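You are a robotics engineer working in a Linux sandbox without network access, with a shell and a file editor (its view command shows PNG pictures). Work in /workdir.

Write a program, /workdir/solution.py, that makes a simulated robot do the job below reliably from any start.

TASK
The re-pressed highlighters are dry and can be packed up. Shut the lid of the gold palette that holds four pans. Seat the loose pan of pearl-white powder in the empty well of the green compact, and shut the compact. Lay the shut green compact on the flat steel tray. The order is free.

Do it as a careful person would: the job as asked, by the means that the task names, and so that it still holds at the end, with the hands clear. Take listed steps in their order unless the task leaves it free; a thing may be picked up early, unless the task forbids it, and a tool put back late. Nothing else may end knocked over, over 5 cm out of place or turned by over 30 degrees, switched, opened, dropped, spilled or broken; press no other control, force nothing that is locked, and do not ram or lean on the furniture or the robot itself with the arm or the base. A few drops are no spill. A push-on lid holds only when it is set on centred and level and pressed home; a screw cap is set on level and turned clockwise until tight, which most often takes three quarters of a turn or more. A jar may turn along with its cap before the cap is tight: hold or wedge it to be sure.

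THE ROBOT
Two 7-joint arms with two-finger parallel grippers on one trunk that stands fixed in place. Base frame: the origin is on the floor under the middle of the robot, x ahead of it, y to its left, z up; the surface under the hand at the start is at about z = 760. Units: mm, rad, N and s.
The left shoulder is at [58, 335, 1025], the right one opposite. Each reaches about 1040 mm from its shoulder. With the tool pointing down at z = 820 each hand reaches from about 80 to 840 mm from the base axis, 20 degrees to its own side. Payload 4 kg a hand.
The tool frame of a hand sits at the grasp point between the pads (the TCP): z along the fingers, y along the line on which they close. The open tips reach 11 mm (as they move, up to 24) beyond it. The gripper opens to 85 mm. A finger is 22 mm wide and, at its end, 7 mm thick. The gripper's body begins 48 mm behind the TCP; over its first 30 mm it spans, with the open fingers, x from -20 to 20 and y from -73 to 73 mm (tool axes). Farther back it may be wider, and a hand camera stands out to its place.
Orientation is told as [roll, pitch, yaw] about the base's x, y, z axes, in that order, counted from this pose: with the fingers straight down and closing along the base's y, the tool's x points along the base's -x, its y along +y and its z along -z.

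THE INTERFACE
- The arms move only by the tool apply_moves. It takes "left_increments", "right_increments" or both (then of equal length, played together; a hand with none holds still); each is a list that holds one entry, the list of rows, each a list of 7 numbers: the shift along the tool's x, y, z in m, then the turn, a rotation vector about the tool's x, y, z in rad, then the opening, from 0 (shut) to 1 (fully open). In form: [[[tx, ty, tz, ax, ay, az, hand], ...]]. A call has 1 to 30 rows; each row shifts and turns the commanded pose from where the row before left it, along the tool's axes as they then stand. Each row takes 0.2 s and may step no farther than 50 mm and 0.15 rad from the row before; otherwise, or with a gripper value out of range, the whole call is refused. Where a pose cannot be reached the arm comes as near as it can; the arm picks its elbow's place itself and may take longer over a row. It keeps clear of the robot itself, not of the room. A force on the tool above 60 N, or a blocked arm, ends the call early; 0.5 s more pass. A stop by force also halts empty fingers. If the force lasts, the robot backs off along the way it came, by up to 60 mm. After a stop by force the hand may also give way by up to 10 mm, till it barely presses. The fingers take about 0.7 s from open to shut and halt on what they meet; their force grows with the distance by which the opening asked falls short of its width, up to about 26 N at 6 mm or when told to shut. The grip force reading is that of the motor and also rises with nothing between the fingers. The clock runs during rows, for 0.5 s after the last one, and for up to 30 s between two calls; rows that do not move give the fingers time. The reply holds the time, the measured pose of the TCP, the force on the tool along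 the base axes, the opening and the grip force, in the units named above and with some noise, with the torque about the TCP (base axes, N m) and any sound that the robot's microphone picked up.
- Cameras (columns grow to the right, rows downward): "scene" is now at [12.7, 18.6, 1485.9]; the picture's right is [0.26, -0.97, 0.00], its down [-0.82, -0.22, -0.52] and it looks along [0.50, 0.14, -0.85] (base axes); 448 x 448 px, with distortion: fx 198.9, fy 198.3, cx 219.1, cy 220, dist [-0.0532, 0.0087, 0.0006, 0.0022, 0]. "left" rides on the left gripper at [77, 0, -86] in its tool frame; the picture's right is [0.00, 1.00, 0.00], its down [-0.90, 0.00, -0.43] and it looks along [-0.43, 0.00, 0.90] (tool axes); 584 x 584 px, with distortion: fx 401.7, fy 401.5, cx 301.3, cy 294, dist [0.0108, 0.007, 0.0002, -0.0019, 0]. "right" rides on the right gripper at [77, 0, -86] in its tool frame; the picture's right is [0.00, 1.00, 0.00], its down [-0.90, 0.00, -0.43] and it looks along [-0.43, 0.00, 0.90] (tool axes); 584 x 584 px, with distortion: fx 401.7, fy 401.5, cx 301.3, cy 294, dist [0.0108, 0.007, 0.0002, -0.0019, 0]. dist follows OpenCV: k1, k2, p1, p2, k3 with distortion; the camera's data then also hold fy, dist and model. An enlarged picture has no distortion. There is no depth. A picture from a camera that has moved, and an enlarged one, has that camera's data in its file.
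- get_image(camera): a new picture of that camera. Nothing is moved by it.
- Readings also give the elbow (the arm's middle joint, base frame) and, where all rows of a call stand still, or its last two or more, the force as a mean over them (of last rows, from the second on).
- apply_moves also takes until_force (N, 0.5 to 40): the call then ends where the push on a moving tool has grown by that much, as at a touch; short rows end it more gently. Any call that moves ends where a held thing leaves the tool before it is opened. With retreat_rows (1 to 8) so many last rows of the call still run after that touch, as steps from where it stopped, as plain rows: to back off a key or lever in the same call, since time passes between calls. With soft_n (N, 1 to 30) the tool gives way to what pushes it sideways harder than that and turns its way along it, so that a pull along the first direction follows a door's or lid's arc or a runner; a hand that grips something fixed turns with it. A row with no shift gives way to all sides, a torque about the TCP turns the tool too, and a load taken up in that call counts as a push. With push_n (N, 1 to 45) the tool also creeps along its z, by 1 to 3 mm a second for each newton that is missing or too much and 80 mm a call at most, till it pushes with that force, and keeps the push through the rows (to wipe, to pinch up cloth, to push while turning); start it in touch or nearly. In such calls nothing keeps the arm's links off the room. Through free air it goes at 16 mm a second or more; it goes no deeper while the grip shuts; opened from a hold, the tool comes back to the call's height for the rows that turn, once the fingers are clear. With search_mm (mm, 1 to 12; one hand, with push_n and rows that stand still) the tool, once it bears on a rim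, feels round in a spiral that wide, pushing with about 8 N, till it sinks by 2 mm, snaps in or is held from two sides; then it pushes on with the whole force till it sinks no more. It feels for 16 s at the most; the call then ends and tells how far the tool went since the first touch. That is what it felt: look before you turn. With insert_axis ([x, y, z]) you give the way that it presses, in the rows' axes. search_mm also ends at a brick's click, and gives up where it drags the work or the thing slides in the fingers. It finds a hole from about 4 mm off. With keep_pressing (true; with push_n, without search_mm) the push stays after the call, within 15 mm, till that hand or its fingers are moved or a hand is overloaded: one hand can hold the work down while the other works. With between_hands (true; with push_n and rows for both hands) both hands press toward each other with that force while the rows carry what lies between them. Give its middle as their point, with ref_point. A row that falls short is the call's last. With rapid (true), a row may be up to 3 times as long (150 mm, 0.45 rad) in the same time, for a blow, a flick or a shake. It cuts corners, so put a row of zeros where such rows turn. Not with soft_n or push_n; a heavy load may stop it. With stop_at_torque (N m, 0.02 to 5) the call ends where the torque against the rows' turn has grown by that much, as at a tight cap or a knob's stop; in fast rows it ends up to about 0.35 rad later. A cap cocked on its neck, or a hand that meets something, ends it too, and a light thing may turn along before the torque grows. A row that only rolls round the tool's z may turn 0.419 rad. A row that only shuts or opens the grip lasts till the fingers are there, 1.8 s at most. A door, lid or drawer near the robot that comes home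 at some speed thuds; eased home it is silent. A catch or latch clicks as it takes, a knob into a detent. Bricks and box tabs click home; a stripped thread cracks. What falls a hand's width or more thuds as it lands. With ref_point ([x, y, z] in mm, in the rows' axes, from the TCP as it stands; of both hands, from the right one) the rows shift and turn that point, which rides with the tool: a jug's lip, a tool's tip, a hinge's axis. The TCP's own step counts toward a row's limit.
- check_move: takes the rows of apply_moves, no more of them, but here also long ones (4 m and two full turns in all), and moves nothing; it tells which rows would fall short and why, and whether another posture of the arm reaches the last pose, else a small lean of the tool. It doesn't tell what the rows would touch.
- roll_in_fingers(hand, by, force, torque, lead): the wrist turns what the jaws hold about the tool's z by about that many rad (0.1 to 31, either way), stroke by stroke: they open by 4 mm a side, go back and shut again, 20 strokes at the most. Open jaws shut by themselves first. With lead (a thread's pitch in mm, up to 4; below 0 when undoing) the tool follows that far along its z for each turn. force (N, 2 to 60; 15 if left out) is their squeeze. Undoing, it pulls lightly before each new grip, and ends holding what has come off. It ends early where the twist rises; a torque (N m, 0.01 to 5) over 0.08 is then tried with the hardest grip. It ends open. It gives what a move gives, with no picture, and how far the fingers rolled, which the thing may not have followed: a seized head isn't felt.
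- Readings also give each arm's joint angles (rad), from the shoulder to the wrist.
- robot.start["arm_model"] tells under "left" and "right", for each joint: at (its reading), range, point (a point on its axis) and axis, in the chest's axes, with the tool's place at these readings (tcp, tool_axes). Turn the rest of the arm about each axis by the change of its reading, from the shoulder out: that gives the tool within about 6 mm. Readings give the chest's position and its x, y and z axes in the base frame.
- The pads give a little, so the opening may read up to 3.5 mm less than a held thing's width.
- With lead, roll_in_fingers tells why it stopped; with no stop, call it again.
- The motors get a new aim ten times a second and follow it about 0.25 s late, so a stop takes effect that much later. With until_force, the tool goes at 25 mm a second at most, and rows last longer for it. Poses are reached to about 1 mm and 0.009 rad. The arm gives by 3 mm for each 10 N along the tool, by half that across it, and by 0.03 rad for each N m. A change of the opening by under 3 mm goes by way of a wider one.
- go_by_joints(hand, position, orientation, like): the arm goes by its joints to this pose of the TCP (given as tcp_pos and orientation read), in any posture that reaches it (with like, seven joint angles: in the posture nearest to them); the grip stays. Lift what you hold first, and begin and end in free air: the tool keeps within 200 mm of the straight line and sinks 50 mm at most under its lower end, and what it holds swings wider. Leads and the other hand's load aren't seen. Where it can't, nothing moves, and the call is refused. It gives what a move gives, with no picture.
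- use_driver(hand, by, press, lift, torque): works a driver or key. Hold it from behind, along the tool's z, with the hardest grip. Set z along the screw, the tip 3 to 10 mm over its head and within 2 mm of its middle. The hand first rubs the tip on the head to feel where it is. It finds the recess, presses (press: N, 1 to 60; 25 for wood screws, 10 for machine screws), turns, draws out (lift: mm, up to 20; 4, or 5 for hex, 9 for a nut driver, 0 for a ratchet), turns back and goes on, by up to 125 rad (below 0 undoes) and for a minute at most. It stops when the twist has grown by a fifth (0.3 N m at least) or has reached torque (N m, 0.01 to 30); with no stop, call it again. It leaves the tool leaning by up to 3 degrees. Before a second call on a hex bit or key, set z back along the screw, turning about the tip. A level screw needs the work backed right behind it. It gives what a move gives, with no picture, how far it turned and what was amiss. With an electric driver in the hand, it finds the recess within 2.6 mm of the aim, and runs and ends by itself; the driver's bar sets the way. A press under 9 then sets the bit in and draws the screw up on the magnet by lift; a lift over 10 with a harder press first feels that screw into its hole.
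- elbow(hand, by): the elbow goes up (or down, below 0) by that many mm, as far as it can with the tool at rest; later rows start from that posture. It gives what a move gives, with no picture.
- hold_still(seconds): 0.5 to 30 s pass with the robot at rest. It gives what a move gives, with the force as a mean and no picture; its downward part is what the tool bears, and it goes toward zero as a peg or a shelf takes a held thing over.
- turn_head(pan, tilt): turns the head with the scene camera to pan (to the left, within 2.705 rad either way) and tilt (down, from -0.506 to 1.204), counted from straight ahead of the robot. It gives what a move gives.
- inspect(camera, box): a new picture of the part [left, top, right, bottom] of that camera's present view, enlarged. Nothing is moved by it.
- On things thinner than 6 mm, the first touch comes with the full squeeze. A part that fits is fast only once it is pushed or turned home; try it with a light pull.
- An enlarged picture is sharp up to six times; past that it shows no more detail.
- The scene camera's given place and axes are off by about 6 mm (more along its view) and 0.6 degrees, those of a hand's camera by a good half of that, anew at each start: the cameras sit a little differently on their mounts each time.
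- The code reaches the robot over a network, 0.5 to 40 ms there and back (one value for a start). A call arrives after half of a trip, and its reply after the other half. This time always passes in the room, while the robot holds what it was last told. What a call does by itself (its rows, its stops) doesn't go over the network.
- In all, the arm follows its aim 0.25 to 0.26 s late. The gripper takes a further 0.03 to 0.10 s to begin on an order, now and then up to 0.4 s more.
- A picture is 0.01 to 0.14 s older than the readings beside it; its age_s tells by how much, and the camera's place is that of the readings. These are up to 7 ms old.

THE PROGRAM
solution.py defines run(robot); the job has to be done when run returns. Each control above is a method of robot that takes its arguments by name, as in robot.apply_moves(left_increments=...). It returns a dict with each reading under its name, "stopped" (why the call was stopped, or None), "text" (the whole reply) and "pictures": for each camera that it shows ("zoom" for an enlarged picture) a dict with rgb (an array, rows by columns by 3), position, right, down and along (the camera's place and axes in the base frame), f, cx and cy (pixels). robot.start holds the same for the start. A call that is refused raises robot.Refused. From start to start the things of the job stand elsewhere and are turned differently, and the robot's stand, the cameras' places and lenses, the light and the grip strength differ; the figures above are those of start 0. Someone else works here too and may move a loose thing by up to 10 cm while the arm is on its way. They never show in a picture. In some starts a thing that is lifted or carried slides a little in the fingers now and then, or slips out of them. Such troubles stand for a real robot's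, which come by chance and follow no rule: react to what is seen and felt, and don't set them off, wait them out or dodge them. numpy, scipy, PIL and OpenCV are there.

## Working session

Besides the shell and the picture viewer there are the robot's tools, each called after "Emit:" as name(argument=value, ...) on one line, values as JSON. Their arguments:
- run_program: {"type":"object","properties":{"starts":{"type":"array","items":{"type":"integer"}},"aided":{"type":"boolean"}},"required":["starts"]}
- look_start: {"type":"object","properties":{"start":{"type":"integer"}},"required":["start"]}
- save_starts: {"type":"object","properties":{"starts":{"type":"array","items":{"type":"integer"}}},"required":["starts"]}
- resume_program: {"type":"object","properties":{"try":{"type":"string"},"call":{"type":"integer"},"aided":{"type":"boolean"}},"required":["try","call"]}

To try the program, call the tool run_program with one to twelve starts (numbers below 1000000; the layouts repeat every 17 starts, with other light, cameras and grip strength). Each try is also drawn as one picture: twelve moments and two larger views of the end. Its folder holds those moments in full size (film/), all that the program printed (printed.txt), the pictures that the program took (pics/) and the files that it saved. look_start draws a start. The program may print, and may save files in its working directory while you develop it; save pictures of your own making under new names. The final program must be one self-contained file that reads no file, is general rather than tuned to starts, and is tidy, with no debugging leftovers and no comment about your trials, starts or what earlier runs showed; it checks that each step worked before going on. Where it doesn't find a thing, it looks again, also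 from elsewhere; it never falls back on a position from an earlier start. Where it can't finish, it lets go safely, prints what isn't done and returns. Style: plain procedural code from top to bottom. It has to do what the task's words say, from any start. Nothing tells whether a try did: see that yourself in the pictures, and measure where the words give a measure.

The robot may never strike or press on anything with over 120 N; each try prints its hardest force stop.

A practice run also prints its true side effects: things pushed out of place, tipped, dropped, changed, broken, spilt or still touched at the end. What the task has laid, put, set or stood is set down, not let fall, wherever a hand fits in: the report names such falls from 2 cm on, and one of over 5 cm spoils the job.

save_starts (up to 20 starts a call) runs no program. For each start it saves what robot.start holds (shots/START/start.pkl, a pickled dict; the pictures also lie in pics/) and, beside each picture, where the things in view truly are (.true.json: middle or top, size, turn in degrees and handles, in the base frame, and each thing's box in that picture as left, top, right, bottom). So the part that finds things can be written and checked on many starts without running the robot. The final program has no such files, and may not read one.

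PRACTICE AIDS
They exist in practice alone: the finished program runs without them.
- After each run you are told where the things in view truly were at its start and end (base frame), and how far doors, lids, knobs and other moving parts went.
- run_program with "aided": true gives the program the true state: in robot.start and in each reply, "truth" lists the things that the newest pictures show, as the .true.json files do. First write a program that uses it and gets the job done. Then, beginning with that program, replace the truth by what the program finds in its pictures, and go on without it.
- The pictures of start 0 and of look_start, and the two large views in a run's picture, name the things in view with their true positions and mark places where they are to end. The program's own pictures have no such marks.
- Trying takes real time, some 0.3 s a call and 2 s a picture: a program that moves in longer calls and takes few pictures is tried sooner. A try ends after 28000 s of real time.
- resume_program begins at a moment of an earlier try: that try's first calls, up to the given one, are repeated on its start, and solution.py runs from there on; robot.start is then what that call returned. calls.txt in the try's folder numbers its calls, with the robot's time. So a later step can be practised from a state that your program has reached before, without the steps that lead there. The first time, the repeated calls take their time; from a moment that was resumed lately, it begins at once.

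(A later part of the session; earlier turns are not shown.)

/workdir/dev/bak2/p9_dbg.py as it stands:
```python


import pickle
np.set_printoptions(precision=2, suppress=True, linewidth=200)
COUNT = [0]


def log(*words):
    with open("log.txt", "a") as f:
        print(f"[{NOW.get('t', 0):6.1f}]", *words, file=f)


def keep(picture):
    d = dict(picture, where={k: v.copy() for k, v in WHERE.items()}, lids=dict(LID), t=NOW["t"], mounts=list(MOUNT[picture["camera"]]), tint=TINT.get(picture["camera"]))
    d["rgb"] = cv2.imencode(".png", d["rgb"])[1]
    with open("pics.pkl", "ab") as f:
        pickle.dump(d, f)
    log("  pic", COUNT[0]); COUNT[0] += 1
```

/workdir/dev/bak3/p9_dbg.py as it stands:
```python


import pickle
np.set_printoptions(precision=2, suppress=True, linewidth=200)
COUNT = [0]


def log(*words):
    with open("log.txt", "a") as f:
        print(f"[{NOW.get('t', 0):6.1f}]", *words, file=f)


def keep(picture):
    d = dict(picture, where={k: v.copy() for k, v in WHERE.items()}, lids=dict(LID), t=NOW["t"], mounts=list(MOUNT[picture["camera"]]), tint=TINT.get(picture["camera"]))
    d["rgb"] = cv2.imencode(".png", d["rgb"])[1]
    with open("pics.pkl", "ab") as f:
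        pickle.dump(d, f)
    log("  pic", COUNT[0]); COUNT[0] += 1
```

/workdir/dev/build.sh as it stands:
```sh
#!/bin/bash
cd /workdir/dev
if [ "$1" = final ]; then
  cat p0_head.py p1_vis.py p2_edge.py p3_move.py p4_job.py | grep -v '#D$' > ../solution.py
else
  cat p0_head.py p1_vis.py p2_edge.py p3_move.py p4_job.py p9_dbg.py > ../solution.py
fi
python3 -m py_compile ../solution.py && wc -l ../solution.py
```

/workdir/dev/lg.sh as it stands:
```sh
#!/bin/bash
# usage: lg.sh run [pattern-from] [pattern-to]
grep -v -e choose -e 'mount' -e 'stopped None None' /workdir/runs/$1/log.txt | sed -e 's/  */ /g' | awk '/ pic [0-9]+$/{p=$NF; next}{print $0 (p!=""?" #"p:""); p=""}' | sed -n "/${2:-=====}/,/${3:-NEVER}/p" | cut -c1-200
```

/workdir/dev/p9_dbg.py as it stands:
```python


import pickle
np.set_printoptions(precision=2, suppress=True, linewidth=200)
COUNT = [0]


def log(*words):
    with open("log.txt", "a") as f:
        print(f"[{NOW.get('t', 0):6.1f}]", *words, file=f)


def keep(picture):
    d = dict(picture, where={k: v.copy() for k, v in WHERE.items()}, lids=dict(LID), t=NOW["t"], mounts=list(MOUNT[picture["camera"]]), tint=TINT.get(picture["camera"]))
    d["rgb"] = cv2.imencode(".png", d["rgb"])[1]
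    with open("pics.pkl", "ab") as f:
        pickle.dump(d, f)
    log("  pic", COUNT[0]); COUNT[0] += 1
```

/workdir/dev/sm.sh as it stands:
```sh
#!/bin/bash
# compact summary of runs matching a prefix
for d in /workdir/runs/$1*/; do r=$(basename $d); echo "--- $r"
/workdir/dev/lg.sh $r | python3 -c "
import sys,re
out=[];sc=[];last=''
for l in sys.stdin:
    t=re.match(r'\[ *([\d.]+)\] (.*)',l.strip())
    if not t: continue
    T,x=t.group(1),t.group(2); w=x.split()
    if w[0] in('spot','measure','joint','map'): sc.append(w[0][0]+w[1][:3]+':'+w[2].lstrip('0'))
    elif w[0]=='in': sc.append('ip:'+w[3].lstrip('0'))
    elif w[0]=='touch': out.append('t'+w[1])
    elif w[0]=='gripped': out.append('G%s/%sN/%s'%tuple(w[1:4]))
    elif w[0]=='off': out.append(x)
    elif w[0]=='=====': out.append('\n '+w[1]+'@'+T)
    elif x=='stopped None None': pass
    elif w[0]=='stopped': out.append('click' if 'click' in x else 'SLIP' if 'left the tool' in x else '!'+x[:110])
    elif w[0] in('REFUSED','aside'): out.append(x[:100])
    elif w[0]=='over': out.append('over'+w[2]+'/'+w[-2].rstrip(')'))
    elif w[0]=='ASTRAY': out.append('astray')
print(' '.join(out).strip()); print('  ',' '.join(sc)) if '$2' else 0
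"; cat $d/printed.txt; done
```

Emit:
run_program(starts=[85,86,91,94,98,99])

```text
start 85: the program ran to its end; ended at 532 s after 235 calls; force stops 0; side effects: none; picture: runs/024_start85/film.png
truly, at the start (base frame, mm): palette lid middle [790.0, -37.0, 804.0], turned to 105.0 degrees (shut 0.0, open 180.0); pearl highlighter pan middle [607.0, -25.0, 762.0], turned 172.0 degrees; well of the compact top [530.0, 0.0, 763.0], turned -120.0 degrees; compact lid middle [563.0, -19.0, 792.0], turned to 110.1 degrees (shut 0.0, open 110.0); powder compact middle [530.0, 0.0, 764.0], turned -120.0 degrees; drying tray top [469.0, 268.0, 761.0], turned -121.0 degrees; drying tray middle [469.0, 268.0, 764.0], turned -121.0 degrees; paper towel middle [773.0, -255.0, 761.0], its own corners [[752.0, -177.0, 764.0], [697.0, -283.0, 760.0], [795.0, -333.0, 760.0], [849.0, -226.0, 761.0]], 100% lying open; lipstick cap middle [785.0, 135.0, 775.0], turned 86.0 degrees; silicone applicator brush middle [792.0, 169.0, 769.0], turned 0.0 degrees; makeup spatula middle [785.0, 185.0, 767.0], turned -1.0 degrees; peach highlighter pan middle [742.0, 5.0, 771.0], turned -87.0 degrees; lipstick middle [819.0, 133.0, 775.0], turned 86.0 degrees; pan tamper middle [800.0, -395.0, 789.0], turned -75.0 degrees; copper highlighter pan middle [773.0, 6.0, 771.0], turned -87.0 degrees; ribbed hand towel middle [798.0, 50.0, 763.0], its own corners [[655.0, 223.0, 763.0], [665.0, -126.0, 763.0], [924.0, -138.0, 763.0], [920.0, 234.0, 763.0]], 100% lying open
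truly, at the end (base frame, mm): palette lid middle [788.0, 7.0, 776.0], turned to -0.0 degrees (shut 0.0, open 180.0); pearl highlighter pan middle [466.0, 269.0, 766.0], turned -121.0 degrees; well of the compact top [467.0, 269.0, 764.0], turned -121.0 degrees; compact lid middle [467.0, 269.0, 772.0], turned to 0.1 degrees (shut 0.0, open 110.0); powder compact middle [467.0, 269.0, 765.0], turned -121.0 degrees; drying tray top [469.0, 268.0, 761.0], turned -121.0 degrees; sticky note middle [500.0, 650.0, 760.0], its own corners [[461.0, 684.0, 760.0], [466.0, 611.0, 760.0], [539.0, 616.0, 760.0], [534.0, 689.0, 760.0]], 100% lying open; sticky note middle [500.0, 550.0, 760.0], its own corners [[462.0, 585.0, 760.0], [465.0, 512.0, 760.0], [538.0, 515.0, 760.0], [535.0, 588.0, 760.0]], 100% lying open; sponge middle [690.0, -650.0, 776.0]; drying tray middle [469.0, 268.0, 764.0], turned -121.0 degrees
truly, parts that move: palette lid turns from 0 (shut) to 180 (open) degrees: 105 at the start, -0 to 105 on the way, -0 at the end; compact lid turns from 0 (shut) to 110 (open) degrees: 110.1 at the start, -0 to 110.4 on the way, 0.1 at the end

start 86: the program ran to its end; ended at 476 s after 198 calls; force stops 0; side effects: none; picture: runs/024_start86/film.png
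truly, at the start (base frame, mm): palette lid middle [840.0, -37.0, 804.0], turned to 105.0 degrees (shut 0.0, open 180.0); pearl highlighter pan middle [671.0, -434.0, 762.0], turned 145.0 degrees; well of the compact top [545.0, -271.0, 763.0], turned -168.0 degrees; compact lid middle [553.0, -309.0, 792.0], turned to 110.1 degrees (shut 0.0, open 110.0); powder compact middle [545.0, -271.0, 764.0], turned -168.0 degrees; drying tray top [560.0, 6.0, 761.0], turned 89.0 degrees; drying tray middle [560.0, 6.0, 764.0], turned 89.0 degrees
truly, at the end (base frame, mm): palette lid middle [838.0, 7.0, 776.0], turned to -0.0 degrees (shut 0.0, open 180.0); pearl highlighter pan middle [560.0, 5.0, 766.0], turned -90.0 degrees; well of the compact top [560.0, 6.0, 764.0], turned -90.0 degrees; compact lid middle [560.0, 6.0, 772.0], turned to 0.0 degrees (shut 0.0, open 110.0); powder compact middle [560.0, 6.0, 765.0], turned -90.0 degrees; drying tray top [560.0, 6.0, 761.0], turned 89.0 degrees; sticky note middle [550.0, 650.0, 760.0], its own corners [[511.0, 684.0, 760.0], [516.0, 611.0, 760.0], [589.0, 615.0, 760.0], [584.0, 689.0, 760.0]], 100% lying open; sticky note middle [550.0, 550.0, 760.0], its own corners [[512.0, 585.0, 760.0], [515.0, 512.0, 760.0], [588.0, 514.0, 760.0], [585.0, 588.0, 760.0]], 100% lying open
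truly, parts that move: palette lid turns from 0 (shut) to 180 (open) degrees: 105 at the start, -0 to 105 on the way, -0 at the end; compact lid turns from 0 (shut) to 110 (open) degrees: 110.1 at the start, -0 to 110.2 on the way, 0 at the end; compact lid turns from 0 (shut) to 110 (open) degrees: 110.1 at the start, 110.1 to 110.1 on the way, 110.1 at the end; compact lid turns from 0 (shut) to 110 (open) degrees: -0 at the start, -0 to -0 on the way, -0 at the end; dial turns from 0 (shut) to 355 (open) degrees: 0 at the start, 0 to 0 on the way, 0 at the end; compact lid turns from 0 (shut) to 110 (open) degrees: 110.2 at the start, 110.2 to 110.2 on the way, 110.2 at the end; compact lid turns from 0 (shut) to 110 (open) degrees: 110.4 at the start, 59.3 to 110.4 on the way, 59.3 at the end; compact lid turns from 0 (shut) to 110 (open) degrees: -0 at the start, -0 to -0 on the way, -0 at the end

start 91: the program ran to its end; ended at 502 s after 215 calls; force stops 0; side effects: none; picture: runs/024_start91/film.png
truly, at the start (base frame, mm): palette lid middle [790.0, 63.0, 804.0], turned to 105.0 degrees (shut 0.0, open 180.0); pearl highlighter pan middle [547.0, -273.0, 762.0], turned 127.0 degrees; well of the compact top [519.0, 56.0, 763.0], turned -116.0 degrees; compact lid middle [554.0, 39.0, 792.0], turned to 110.1 degrees (shut 0.0, open 110.0); powder compact middle [519.0, 56.0, 764.0], turned -116.0 degrees; drying tray top [495.0, 447.0, 761.0], turned -73.0 degrees; drying tray middle [495.0, 447.0, 764.0], turned -73.0 degrees; makeup spatula middle [785.0, 285.0, 767.0], turned -1.0 degrees; silicone applicator brush middle [792.0, 269.0, 769.0], turned 0.0 degrees; lipstick cap middle [785.0, 235.0, 775.0], turned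 86.0 degrees; face cloth middle [810.0, 485.0, 773.0], its own corners [[673.0, 626.0, 768.0], [677.0, 361.0, 767.0], [943.0, 363.0, 775.0], [940.0, 609.0, 775.0]], 100% lying open; paper towel middle [773.0, -155.0, 761.0], its own corners [[752.0, -77.0, 764.0], [697.0, -183.0, 760.0], [795.0, -233.0, 760.0], [849.0, -126.0, 761.0]], 100% lying open; face cloth middle [817.0, 474.0, 763.0], its own corners [[676.0, 605.0, 763.0], [690.0, 342.0, 763.0], [961.0, 359.0, 763.0], [948.0, 604.0, 763.0]], 100% lying open; lipstick middle [819.0, 233.0, 775.0], turned 86.0 degrees; face cloth middle [830.0, 472.0, 768.0], its own corners [[690.0, 604.0, 768.0], [709.0, 342.0, 769.0], [975.0, 356.0, 768.0], [958.0, 602.0, 768.0]], 100% lying open; pan tamper middle [800.0, -295.0, 789.0], turned -75.0 degrees
truly, at the end (base frame, mm): palette lid middle [788.0, 107.0, 776.0], turned to -0.0 degrees (shut 0.0, open 180.0); pearl highlighter pan middle [492.0, 448.0, 766.0], turned -73.0 degrees; well of the compact top [492.0, 447.0, 764.0], turned -73.0 degrees; compact lid middle [492.0, 447.0, 772.0], turned to 0.0 degrees (shut 0.0, open 110.0); powder compact middle [492.0, 447.0, 765.0], turned -73.0 degrees; drying tray top [495.0, 447.0, 761.0], turned -73.0 degrees; sticky note middle [500.0, 650.0, 760.0], its own corners [[462.0, 685.0, 760.0], [465.0, 612.0, 760.0], [538.0, 615.0, 760.0], [535.0, 688.0, 760.0]], 100% lying open; drying tray middle [495.0, 447.0, 764.0], turned -73.0 degrees; sticky note middle [500.0, 750.0, 760.0], its own corners [[461.0, 784.0, 760.0], [466.0, 711.0, 760.0], [539.0, 716.0, 760.0], [534.0, 789.0, 760.0]], 100% lying open; sponge middle [690.0, -550.0, 776.0]
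truly, parts that move: palette lid turns from 0 (shut) to 180 (open) degrees: 105 at the start, -0 to 105 on the way, -0 at the end; compact lid turns from 0 (shut) to 110 (open) degrees: 110.1 at the start, -0 to 110.3 on the way, 0 at the end; digital scale tare button slides from 0 (shut) to 2 (open) mm: -0 at the start, -0 to -0 on the way, -0 at the end; compact lid turns from 0 (shut) to 110 (open) degrees: 110.1 at the start, 110.1 to 110.1 on the way, 110.1 at the end; compact lid turns from 0 (shut) to 110 (open) degrees: -0 at the start, -0 to -0 on the way, -0 at the end; dial turns from 0 (shut) to 355 (open) degrees: 0 at the start, 0 to 0 on the way, 0 at the end

start 94: the program ran to its end; ended at 828 s after 409 calls; force stops 0; side effects: none; picture: runs/024_start94/film.png
truly, at the start (base frame, mm): palette lid middle [840.0, -37.0, 804.0], turned to 105.0 degrees (shut 0.0, open 180.0); pearl highlighter pan middle [584.0, -286.0, 762.0], turned -72.0 degrees; well of the compact top [670.0, -126.0, 763.0], turned 95.0 degrees; compact lid middle [632.0, -130.0, 792.0], turned to 110.1 degrees (shut 0.0, open 110.0); powder compact middle [670.0, -126.0, 764.0], turned 95.0 degrees; drying tray top [488.0, 255.0, 761.0], turned -77.0 degrees; drying tray middle [488.0, 255.0, 764.0], turned -77.0 degrees; paper towel middle [823.0, -255.0, 761.0], its own corners [[802.0, -177.0, 764.0], [747.0, -283.0, 760.0], [845.0, -333.0, 760.0], [899.0, -227.0, 761.0]], 100% lying open; pan tamper middle [850.0, -395.0, 789.0], turned -75.0 degrees; lipstick cap middle [835.0, 135.0, 775.0], turned 86.0 degrees; silicone applicator brush middle [842.0, 169.0, 769.0], turned 0.0 degrees; peach highlighter pan middle [792.0, 4.0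, 771.0], turned -87.0 degrees; makeup spatula middle [835.0, 185.0, 767.0], turned -1.0 degrees; copper highlighter pan middle [823.0, 6.0, 771.0], turned -87.0 degrees; lipstick middle [869.0, 132.0, 775.0], turned 86.0 degrees; ribbed hand towel middle [848.0, 50.0, 763.0], its own corners [[705.0, 223.0, 763.0], [715.0, -126.0, 763.0], [974.0, -138.0, 763.0], [970.0, 233.0, 763.0]], 100% lying open
truly, at the end (base frame, mm): palette lid middle [837.0, 7.0, 776.0], turned to -0.0 degrees (shut 0.0, open 180.0); pearl highlighter pan middle [488.0, 256.0, 766.0], turned -76.0 degrees; well of the compact top [488.0, 256.0, 764.0], turned 103.0 degrees; compact lid middle [488.0, 256.0, 772.0], turned to 0.0 degrees (shut 0.0, open 110.0); powder compact middle [488.0, 256.0, 765.0], turned 103.0 degrees; drying tray top [488.0, 255.0, 761.0], turned -77.0 degrees; sticky note middle [550.0, 650.0, 760.0], its own corners [[511.0, 684.0, 760.0], [516.0, 611.0, 760.0], [589.0, 615.0, 760.0], [584.0, 689.0, 760.0]], 100% lying open; sticky note middle [550.0, 550.0, 760.0], its own corners [[512.0, 585.0, 760.0], [515.0, 512.0, 760.0], [588.0, 514.0, 760.0], [585.0, 588.0, 760.0]], 100% lying open; drying tray middle [488.0, 255.0, 764.0], turned -77.0 degrees
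truly, parts that move: palette lid turns from 0 (shut) to 180 (open) degrees: 105 at the start, -0 to 105 on the way, -0 at the end; compact lid turns from 0 (shut) to 110 (open) degrees: 110.1 at the start, -0 to 110.5 on the way, 0 at the end; compact lid turns from 0 (shut) to 110 (open) degrees: 110.1 at the start, 110.1 to 110.2 on the way, 110.2 at the end; compact lid turns from 0 (shut) to 110 (open) degrees: -0 at the start, -0 to -0 on the way, -0 at the end; compact lid turns from 0 (shut) to 110 (open) degrees: -0 at the start, -0 to -0 on the way, -0 at the end; compact lid turns from 0 (shut) to 110 (open) degrees: 110.4 at the start, 110.4 to 110.4 on the way, 110.4 at the end

start 98: the program ran to its end; ended at 526 s after 218 calls; force stops 0; side effects: none; picture: runs/024_start98/film.png
truly, at the start (base frame, mm): palette lid middle [790.0, -37.0, 804.0], turned to 105.0 degrees (shut 0.0, open 180.0); pearl highlighter pan middle [437.0, -181.0, 762.0], turned 29.0 degrees; well of the compact top [619.0, -320.0, 763.0], turned -21.0 degrees; compact lid middle [633.0, -284.0, 792.0], turned to 110.1 degrees (shut 0.0, open 110.0); powder compact middle [619.0, -320.0, 764.0], turned -21.0 degrees; drying tray top [587.0, 361.0, 761.0], turned -102.0 degrees; pan tamper middle [800.0, -395.0, 789.0], turned -75.0 degrees; sponge middle [690.0, -650.0, 776.0]; paper towel middle [773.0, -255.0, 761.0], its own corners [[752.0, -177.0, 764.0], [697.0, -283.0, 760.0], [795.0, -333.0, 760.0], [849.0, -226.0, 761.0]], 100% lying open
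truly, at the end (base frame, mm): palette lid middle [788.0, 7.0, 776.0], turned to -0.0 degrees (shut 0.0, open 180.0); well of the compact top [587.0, 361.0, 764.0], turned 78.0 degrees; compact lid middle [587.0, 361.0, 772.0], turned to -0.0 degrees (shut 0.0, open 110.0); powder compact middle [587.0, 361.0, 765.0], turned 78.0 degrees; drying tray top [587.0, 361.0, 761.0], turned -102.0 degrees; sticky note middle [500.0, 650.0, 760.0], its own corners [[461.0, 684.0, 760.0], [466.0, 611.0, 760.0], [539.0, 616.0, 760.0], [534.0, 689.0, 760.0]], 100% lying open; sticky note middle [500.0, 550.0, 760.0], its own corners [[462.0, 585.0, 760.0], [465.0, 512.0, 760.0], [538.0, 515.0, 760.0], [535.0, 588.0, 760.0]], 100% lying open; drying tray middle [587.0, 361.0, 764.0], turned -102.0 degrees; sponge middle [690.0, -650.0, 776.0]
truly, parts that move: palette lid turns from 0 (shut) to 180 (open) degrees: 105 at the start, -0 to 105 on the way, -0 at the end; compact lid turns from 0 (shut) to 110 (open) degrees: 110.1 at the start, -0 to 110.1 on the way, -0 at the end; digital scale tare button slides from 0 (shut) to 2 (open) mm: -0 at the start, -0 to -0 on the way, -0 at the end; compact lid turns from 0 (shut) to 110 (open) degrees: 110.1 at the start, 110.1 to 110.1 on the way, 110.1 at the end; compact lid turns from 0 (shut) to 110 (open) degrees: -0 at the start, -0 to -0 on the way, -0 at the end; compact lid turns from 0 (shut) to 110 (open) degrees: -0 at the start, -0 to -0 on the way, -0 at the end; compact lid turns from 0 (shut) to 110 (open) degrees: 110.2 at the start, 110.2 to 110.2 on the way, 110.2 at the end; compact lid turns from 0 (shut) to 110 (open) degrees: 110.3 at the start, 110.3 to 110.3 on the way, 110.3 at the end

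start 99: the program ran to its end; ended at 472 s after 196 calls; force stops 0; side effects: none; picture: runs/024_start99/film.png
truly, at the start (base frame, mm): palette lid middle [790.0, 13.0, 804.0], turned to 105.0 degrees (shut 0.0, open 180.0); pearl highlighter pan middle [416.0, -357.0, 762.0], turned 26.0 degrees; well of the compact top [635.0, -191.0, 763.0], turned 163.0 degrees; compact lid middle [624.0, -228.0, 792.0], turned to 110.1 degrees (shut 0.0, open 110.0); powder compact middle [635.0, -191.0, 764.0], turned 163.0 degrees; drying tray top [514.0, 186.0, 761.0], turned -159.0 degrees; drying tray middle [514.0, 186.0, 764.0], turned -159.0 degrees; peach highlighter pan middle [742.0, 54.0, 771.0], turned -87.0 degrees; copper highlighter pan middle [773.0, 56.0, 771.0], turned -87.0 degrees; highlighter palette middle [788.0, 57.0, 770.0], turned -87.0 degrees; lipstick cap middle [785.0, 185.0, 775.0], turned 86.0 degrees; ribbed hand towel middle [798.0, 100.0, 763.0], its own corners [[655.0, 273.0, 763.0], [665.0, -76.0, 763.0], [924.0, -88.0, 763.0], [920.0, 283.0, 763.0]], 100% lying open; bronze highlighter pan middle [803.0, 58.0, 771.0], turned -87.0 degrees; silicone applicator brush middle [792.0, 219.0, 769.0], turned 0.0 degrees; makeup spatula middle [786.0, 235.0, 767.0], turned -1.0 degrees; lipstick middle [819.0, 182.0, 775.0], turned 86.0 degrees
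truly, at the end (base frame, mm): palette lid middle [788.0, 57.0, 776.0], turned to -0.0 degrees (shut 0.0, open 180.0); pearl highlighter pan middle [512.0, 186.0, 766.0], turned 21.0 degrees; well of the compact top [512.0, 186.0, 764.0], turned -159.0 degrees; compact lid middle [511.0, 186.0, 772.0], turned to 0.0 degrees (shut 0.0, open 110.0); powder compact middle [512.0, 186.0, 765.0], turned -159.0 degrees; drying tray top [514.0, 186.0, 761.0], turned -159.0 degrees; sticky note middle [500.0, 600.0, 760.0], its own corners [[462.0, 635.0, 760.0], [465.0, 562.0, 760.0], [538.0, 564.0, 760.0], [535.0, 638.0, 760.0]], 100% lying open; sticky note middle [500.0, 700.0, 760.0], its own corners [[461.0, 734.0, 760.0], [466.0, 661.0, 760.0], [539.0, 666.0, 760.0], [534.0, 739.0, 760.0]], 100% lying open; sponge middle [690.0, -600.0, 776.0]
truly, parts that move: palette lid turns from 0 (shut) to 180 (open) degrees: 105 at the start, -0 to 105 on the way, -0 at the end; compact lid turns from 0 (shut) to 110 (open) degrees: 110.1 at the start, -0 to 110.2 on the way, 0 at the end; digital scale tare button slides from 0 (shut) to 2 (open) mm: -0 at the start, -0 to -0 on the way, -0 at the end; compact lid turns from 0 (shut) to 110 (open) degrees: 110.1 at the start, 60.5 to 110.2 on the way, 60.5 at the end; compact lid turns from 0 (shut) to 110 (open) degrees: -0 at the start, -0 to -0 on the way, -0 at the end; compact lid turns from 0 (shut) to 110 (open) degrees: 110.2 at the start, 110.2 to 110.2 on the way, 110.2 at the end; compact lid turns from 0 (shut) to 110 (open) degrees: 60.4 at the start, 60.4 to 60.4 on the way, 60.4 at the end; compact lid turns from 0 (shut) to 110 (open) degrees: 0.1 at the start, -0 to 0.1 on the way, -0 at the end
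```

```bash
cd /workdir/dev; ./sm.sh 024; grep -h -E 'ASTRAY|LOST' ../runs/024*/log.txt | sed 's/  */ /g' | cut -c1-60; ./build.sh final
```

```text
--- 024_start85
shut_palette@16.8 click t777.88 
 seat_pan@88.0 aside [ 480. -140. 760.] t759.55 G71.9/11.7N/760.88 t760.78 t760.04 G49.3/11.1N/760.94 t768.04 off [-0.58 -0.41 -2.52] (0, 0) t767.66 
 shut_compact@298.9 click t773.2 
 lay_on_tray@417.0 t759.9 G72.5/11.2N/760.87 over0.39/0.7 t768.11
--- 024_start86
shut_palette@16.4 click t777.66 
 seat_pan@95.3 t759.94 G48.5/23.1N/761.61 t767.61 off [ 0.58 0.02 -3.77] (0, 0) t767.71 
 shut_compact@224.2 click t773.12 
 lay_on_tray@348.9 t759.82 G72.4/30.6N/760.83 over0.41/2.5 t762.33
--- 024_start91
shut_palette@17.0 click t778.27 
 seat_pan@89.7 t759.86 G49.0/25.0N/761.29 t768.29 off [-0.04 0.04 -2.27] (0, 0) t767.72 
 shut_compact@239.2 click t772.99 
 lay_on_tray@388.2 t759.6 G71.9/25.5N/760.98 over0.39/2.5 t762.78
--- 024_start94
shut_palette@17.2 click t777.97 
 seat_pan@100.2 t759.96 G48.9/13.0N/760.38 SLIP t759.94 G49.2/13.8N/761.23 SLIP t767.99 G49.0/13.6N/769.19 t768.79 off [-0.89 0.09 -2.17] (0, 0) t768.49 off [-0.82 -0.28 -2.42] (0, 0) t768.99 off [ 0.6 -1.02 -1.84] (-0.8, 0) t767.99 off [-0.17 0.13 -3.03] (0.8, 0) t767.76 
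 shut_compact@411.0 aside [480. 0. 760.] t759.74 G72.4/13.6N/761.13 t761.43 t767.92 click t773.2 
 lay_on_tray@707.0 t759.54 G72.1/13.4N/760.64 over0.42/2.1 t762.04
--- 024_start98
shut_palette@17.0 click t777.8 
 seat_pan@89.2 t759.84 G49.4/16.9N/760.66 t767.96 off [-1.14 0.1 -1.9 ] (0, 0) t767.79 
 shut_compact@210.2 click t773.19 
 lay_on_tray@339.5 aside [480. 0. 760.] t759.6 G72.1/16.4N/760.94 t761.24 t759.76 G72.4/16.4N/760.93 over0.42/1.1 t762.33
--- 024_start99
shut_palette@17.0 click t778.37 
 seat_pan@90.6 t760.04 G48.8/13.6N/761.36 t768.96 off [-0.46 1.08 -1.4 ] (0, 0) t768.06 off [ 1.3 0.35 -2.34] (0, 0) t767.72 
 shut_compact@228.0 click t773.01 
 lay_on_tray@350.1 t759.68 G72.0/13.1N/760.91 over0.42/2.2 t762.21
[ 170.6] LOST 43.6 False
[ 233.5] LOST 45.5 False
1124 ../solution.py
```

```bash
cd /workdir; cp solution.py dev/final_v2.py; md5sum solution.py; grep -n -E '#D|[^.]log\(|keep\(|pickle|open\(|truth|sys|print\(' solution.py; awk 'length>120{print "long", FNR}' solution.py; sed -n '/^def move(/,/^def shift/p;/^def overhead/,/^def park/p' solution.py
```

```text
caa5e7050053eb47e28e4dfe5ade124e  solution.py
1109:            print(f"Not done: {'; '.join(words for _, words in steps[index:])} ({trouble}).")
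def move(robot, hand, poses, step=30, **options):
    """Takes the tool through the poses in straight lines; tells whether it got to the last one unhindered."""
    position, axes = AIM[hand]
    opening, rows = min(GRIP[hand] / OPEN, 1.0), []
    for goal, turned in poses:
        twist = rotation_vector(axes.T @ turned)
        count = int(max(1, np.ceil(np.linalg.norm(goal - position) / step), np.ceil(np.linalg.norm(twist) / 0.1)))
        for _ in range(count):
            rows.append([*(axes.T @ (goal - position) / count / 1000), *(twist / count), opening])
            axes = axes @ turn(twist / count)
        position, axes = goal, turned
    rows.append([0, 0, 0, 0, 0, 0, opening])
    for first in range(0, len(rows), 30):
        part = np.array(rows[first:first + 30], float).tolist()
        stopped = note(robot.apply_moves(**{hand + "_increments": [part]}, **options))
        if stopped:
            break
    here, turned = pose(hand)
    miss = np.linalg.norm(np.r_[position - here, 100 * rotation_vector(axes @ turned.T)])
    AIM[hand] = (here, turned) if stopped or np.linalg.norm(position - here) > 4 else (position, axes)
    return not stopped and miss < 12


def shift(robot, hand, by, step=30, **options):
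def overhead(hand, position, axes, level=CLEAR):
    """The point over a position that is at least at this level, drawn in as far as the arm is too short for it."""
    point = np.r_[position[:2], max(position[2], level)]
    return point - max(0, stretch(hand, point, axes) + 15) * heading(bearing(hand, point))


def rise(robot, hand):
    position, axes = AIM[hand]
    if position[2] < CLEAR - 5:
        first = position + UP * min(30, CLEAR - position[2])
        move(robot, hand, [(first, axes), (overhead(hand, position, axes), axes)])


def swing_over(robot, hand, position, axes, joints):
    """Lifts the empty hand clear of the table and swings it to a pose up there; tells whether it got there.

    A swing that is refused as a whole is made in shorter legs.
    """
    rise(robot, hand)
    goal, share = np.clip(solve(hand, position, axes, joints)[0], ARM[hand]["low"], ARM[hand]["high"]), 1.0
    for _ in range(10):
        like = share * goal + (1 - share) * np.array(NOW[hand + "_joint angles"])
        point, turned = (position, axes) if share == 1 else forward(hand, like)[:2]
        orientation = Rotation.from_matrix(turned @ downward(0).T).as_euler("xyz")
        try:
            stopped = note(robot.go_by_joints(hand=hand, position=np.r_[point[:2], max(point[2], CLEAR)].tolist(),
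                                              orientation=orientation.tolist(), like=like.tolist()))
        except robot.Refused:
            share /= 2
            continue
        AIM[hand] = pose(hand)
        if stopped or share == 1:
            return not stopped
        share = 1.0
    return False


def park(robot, hand):
```

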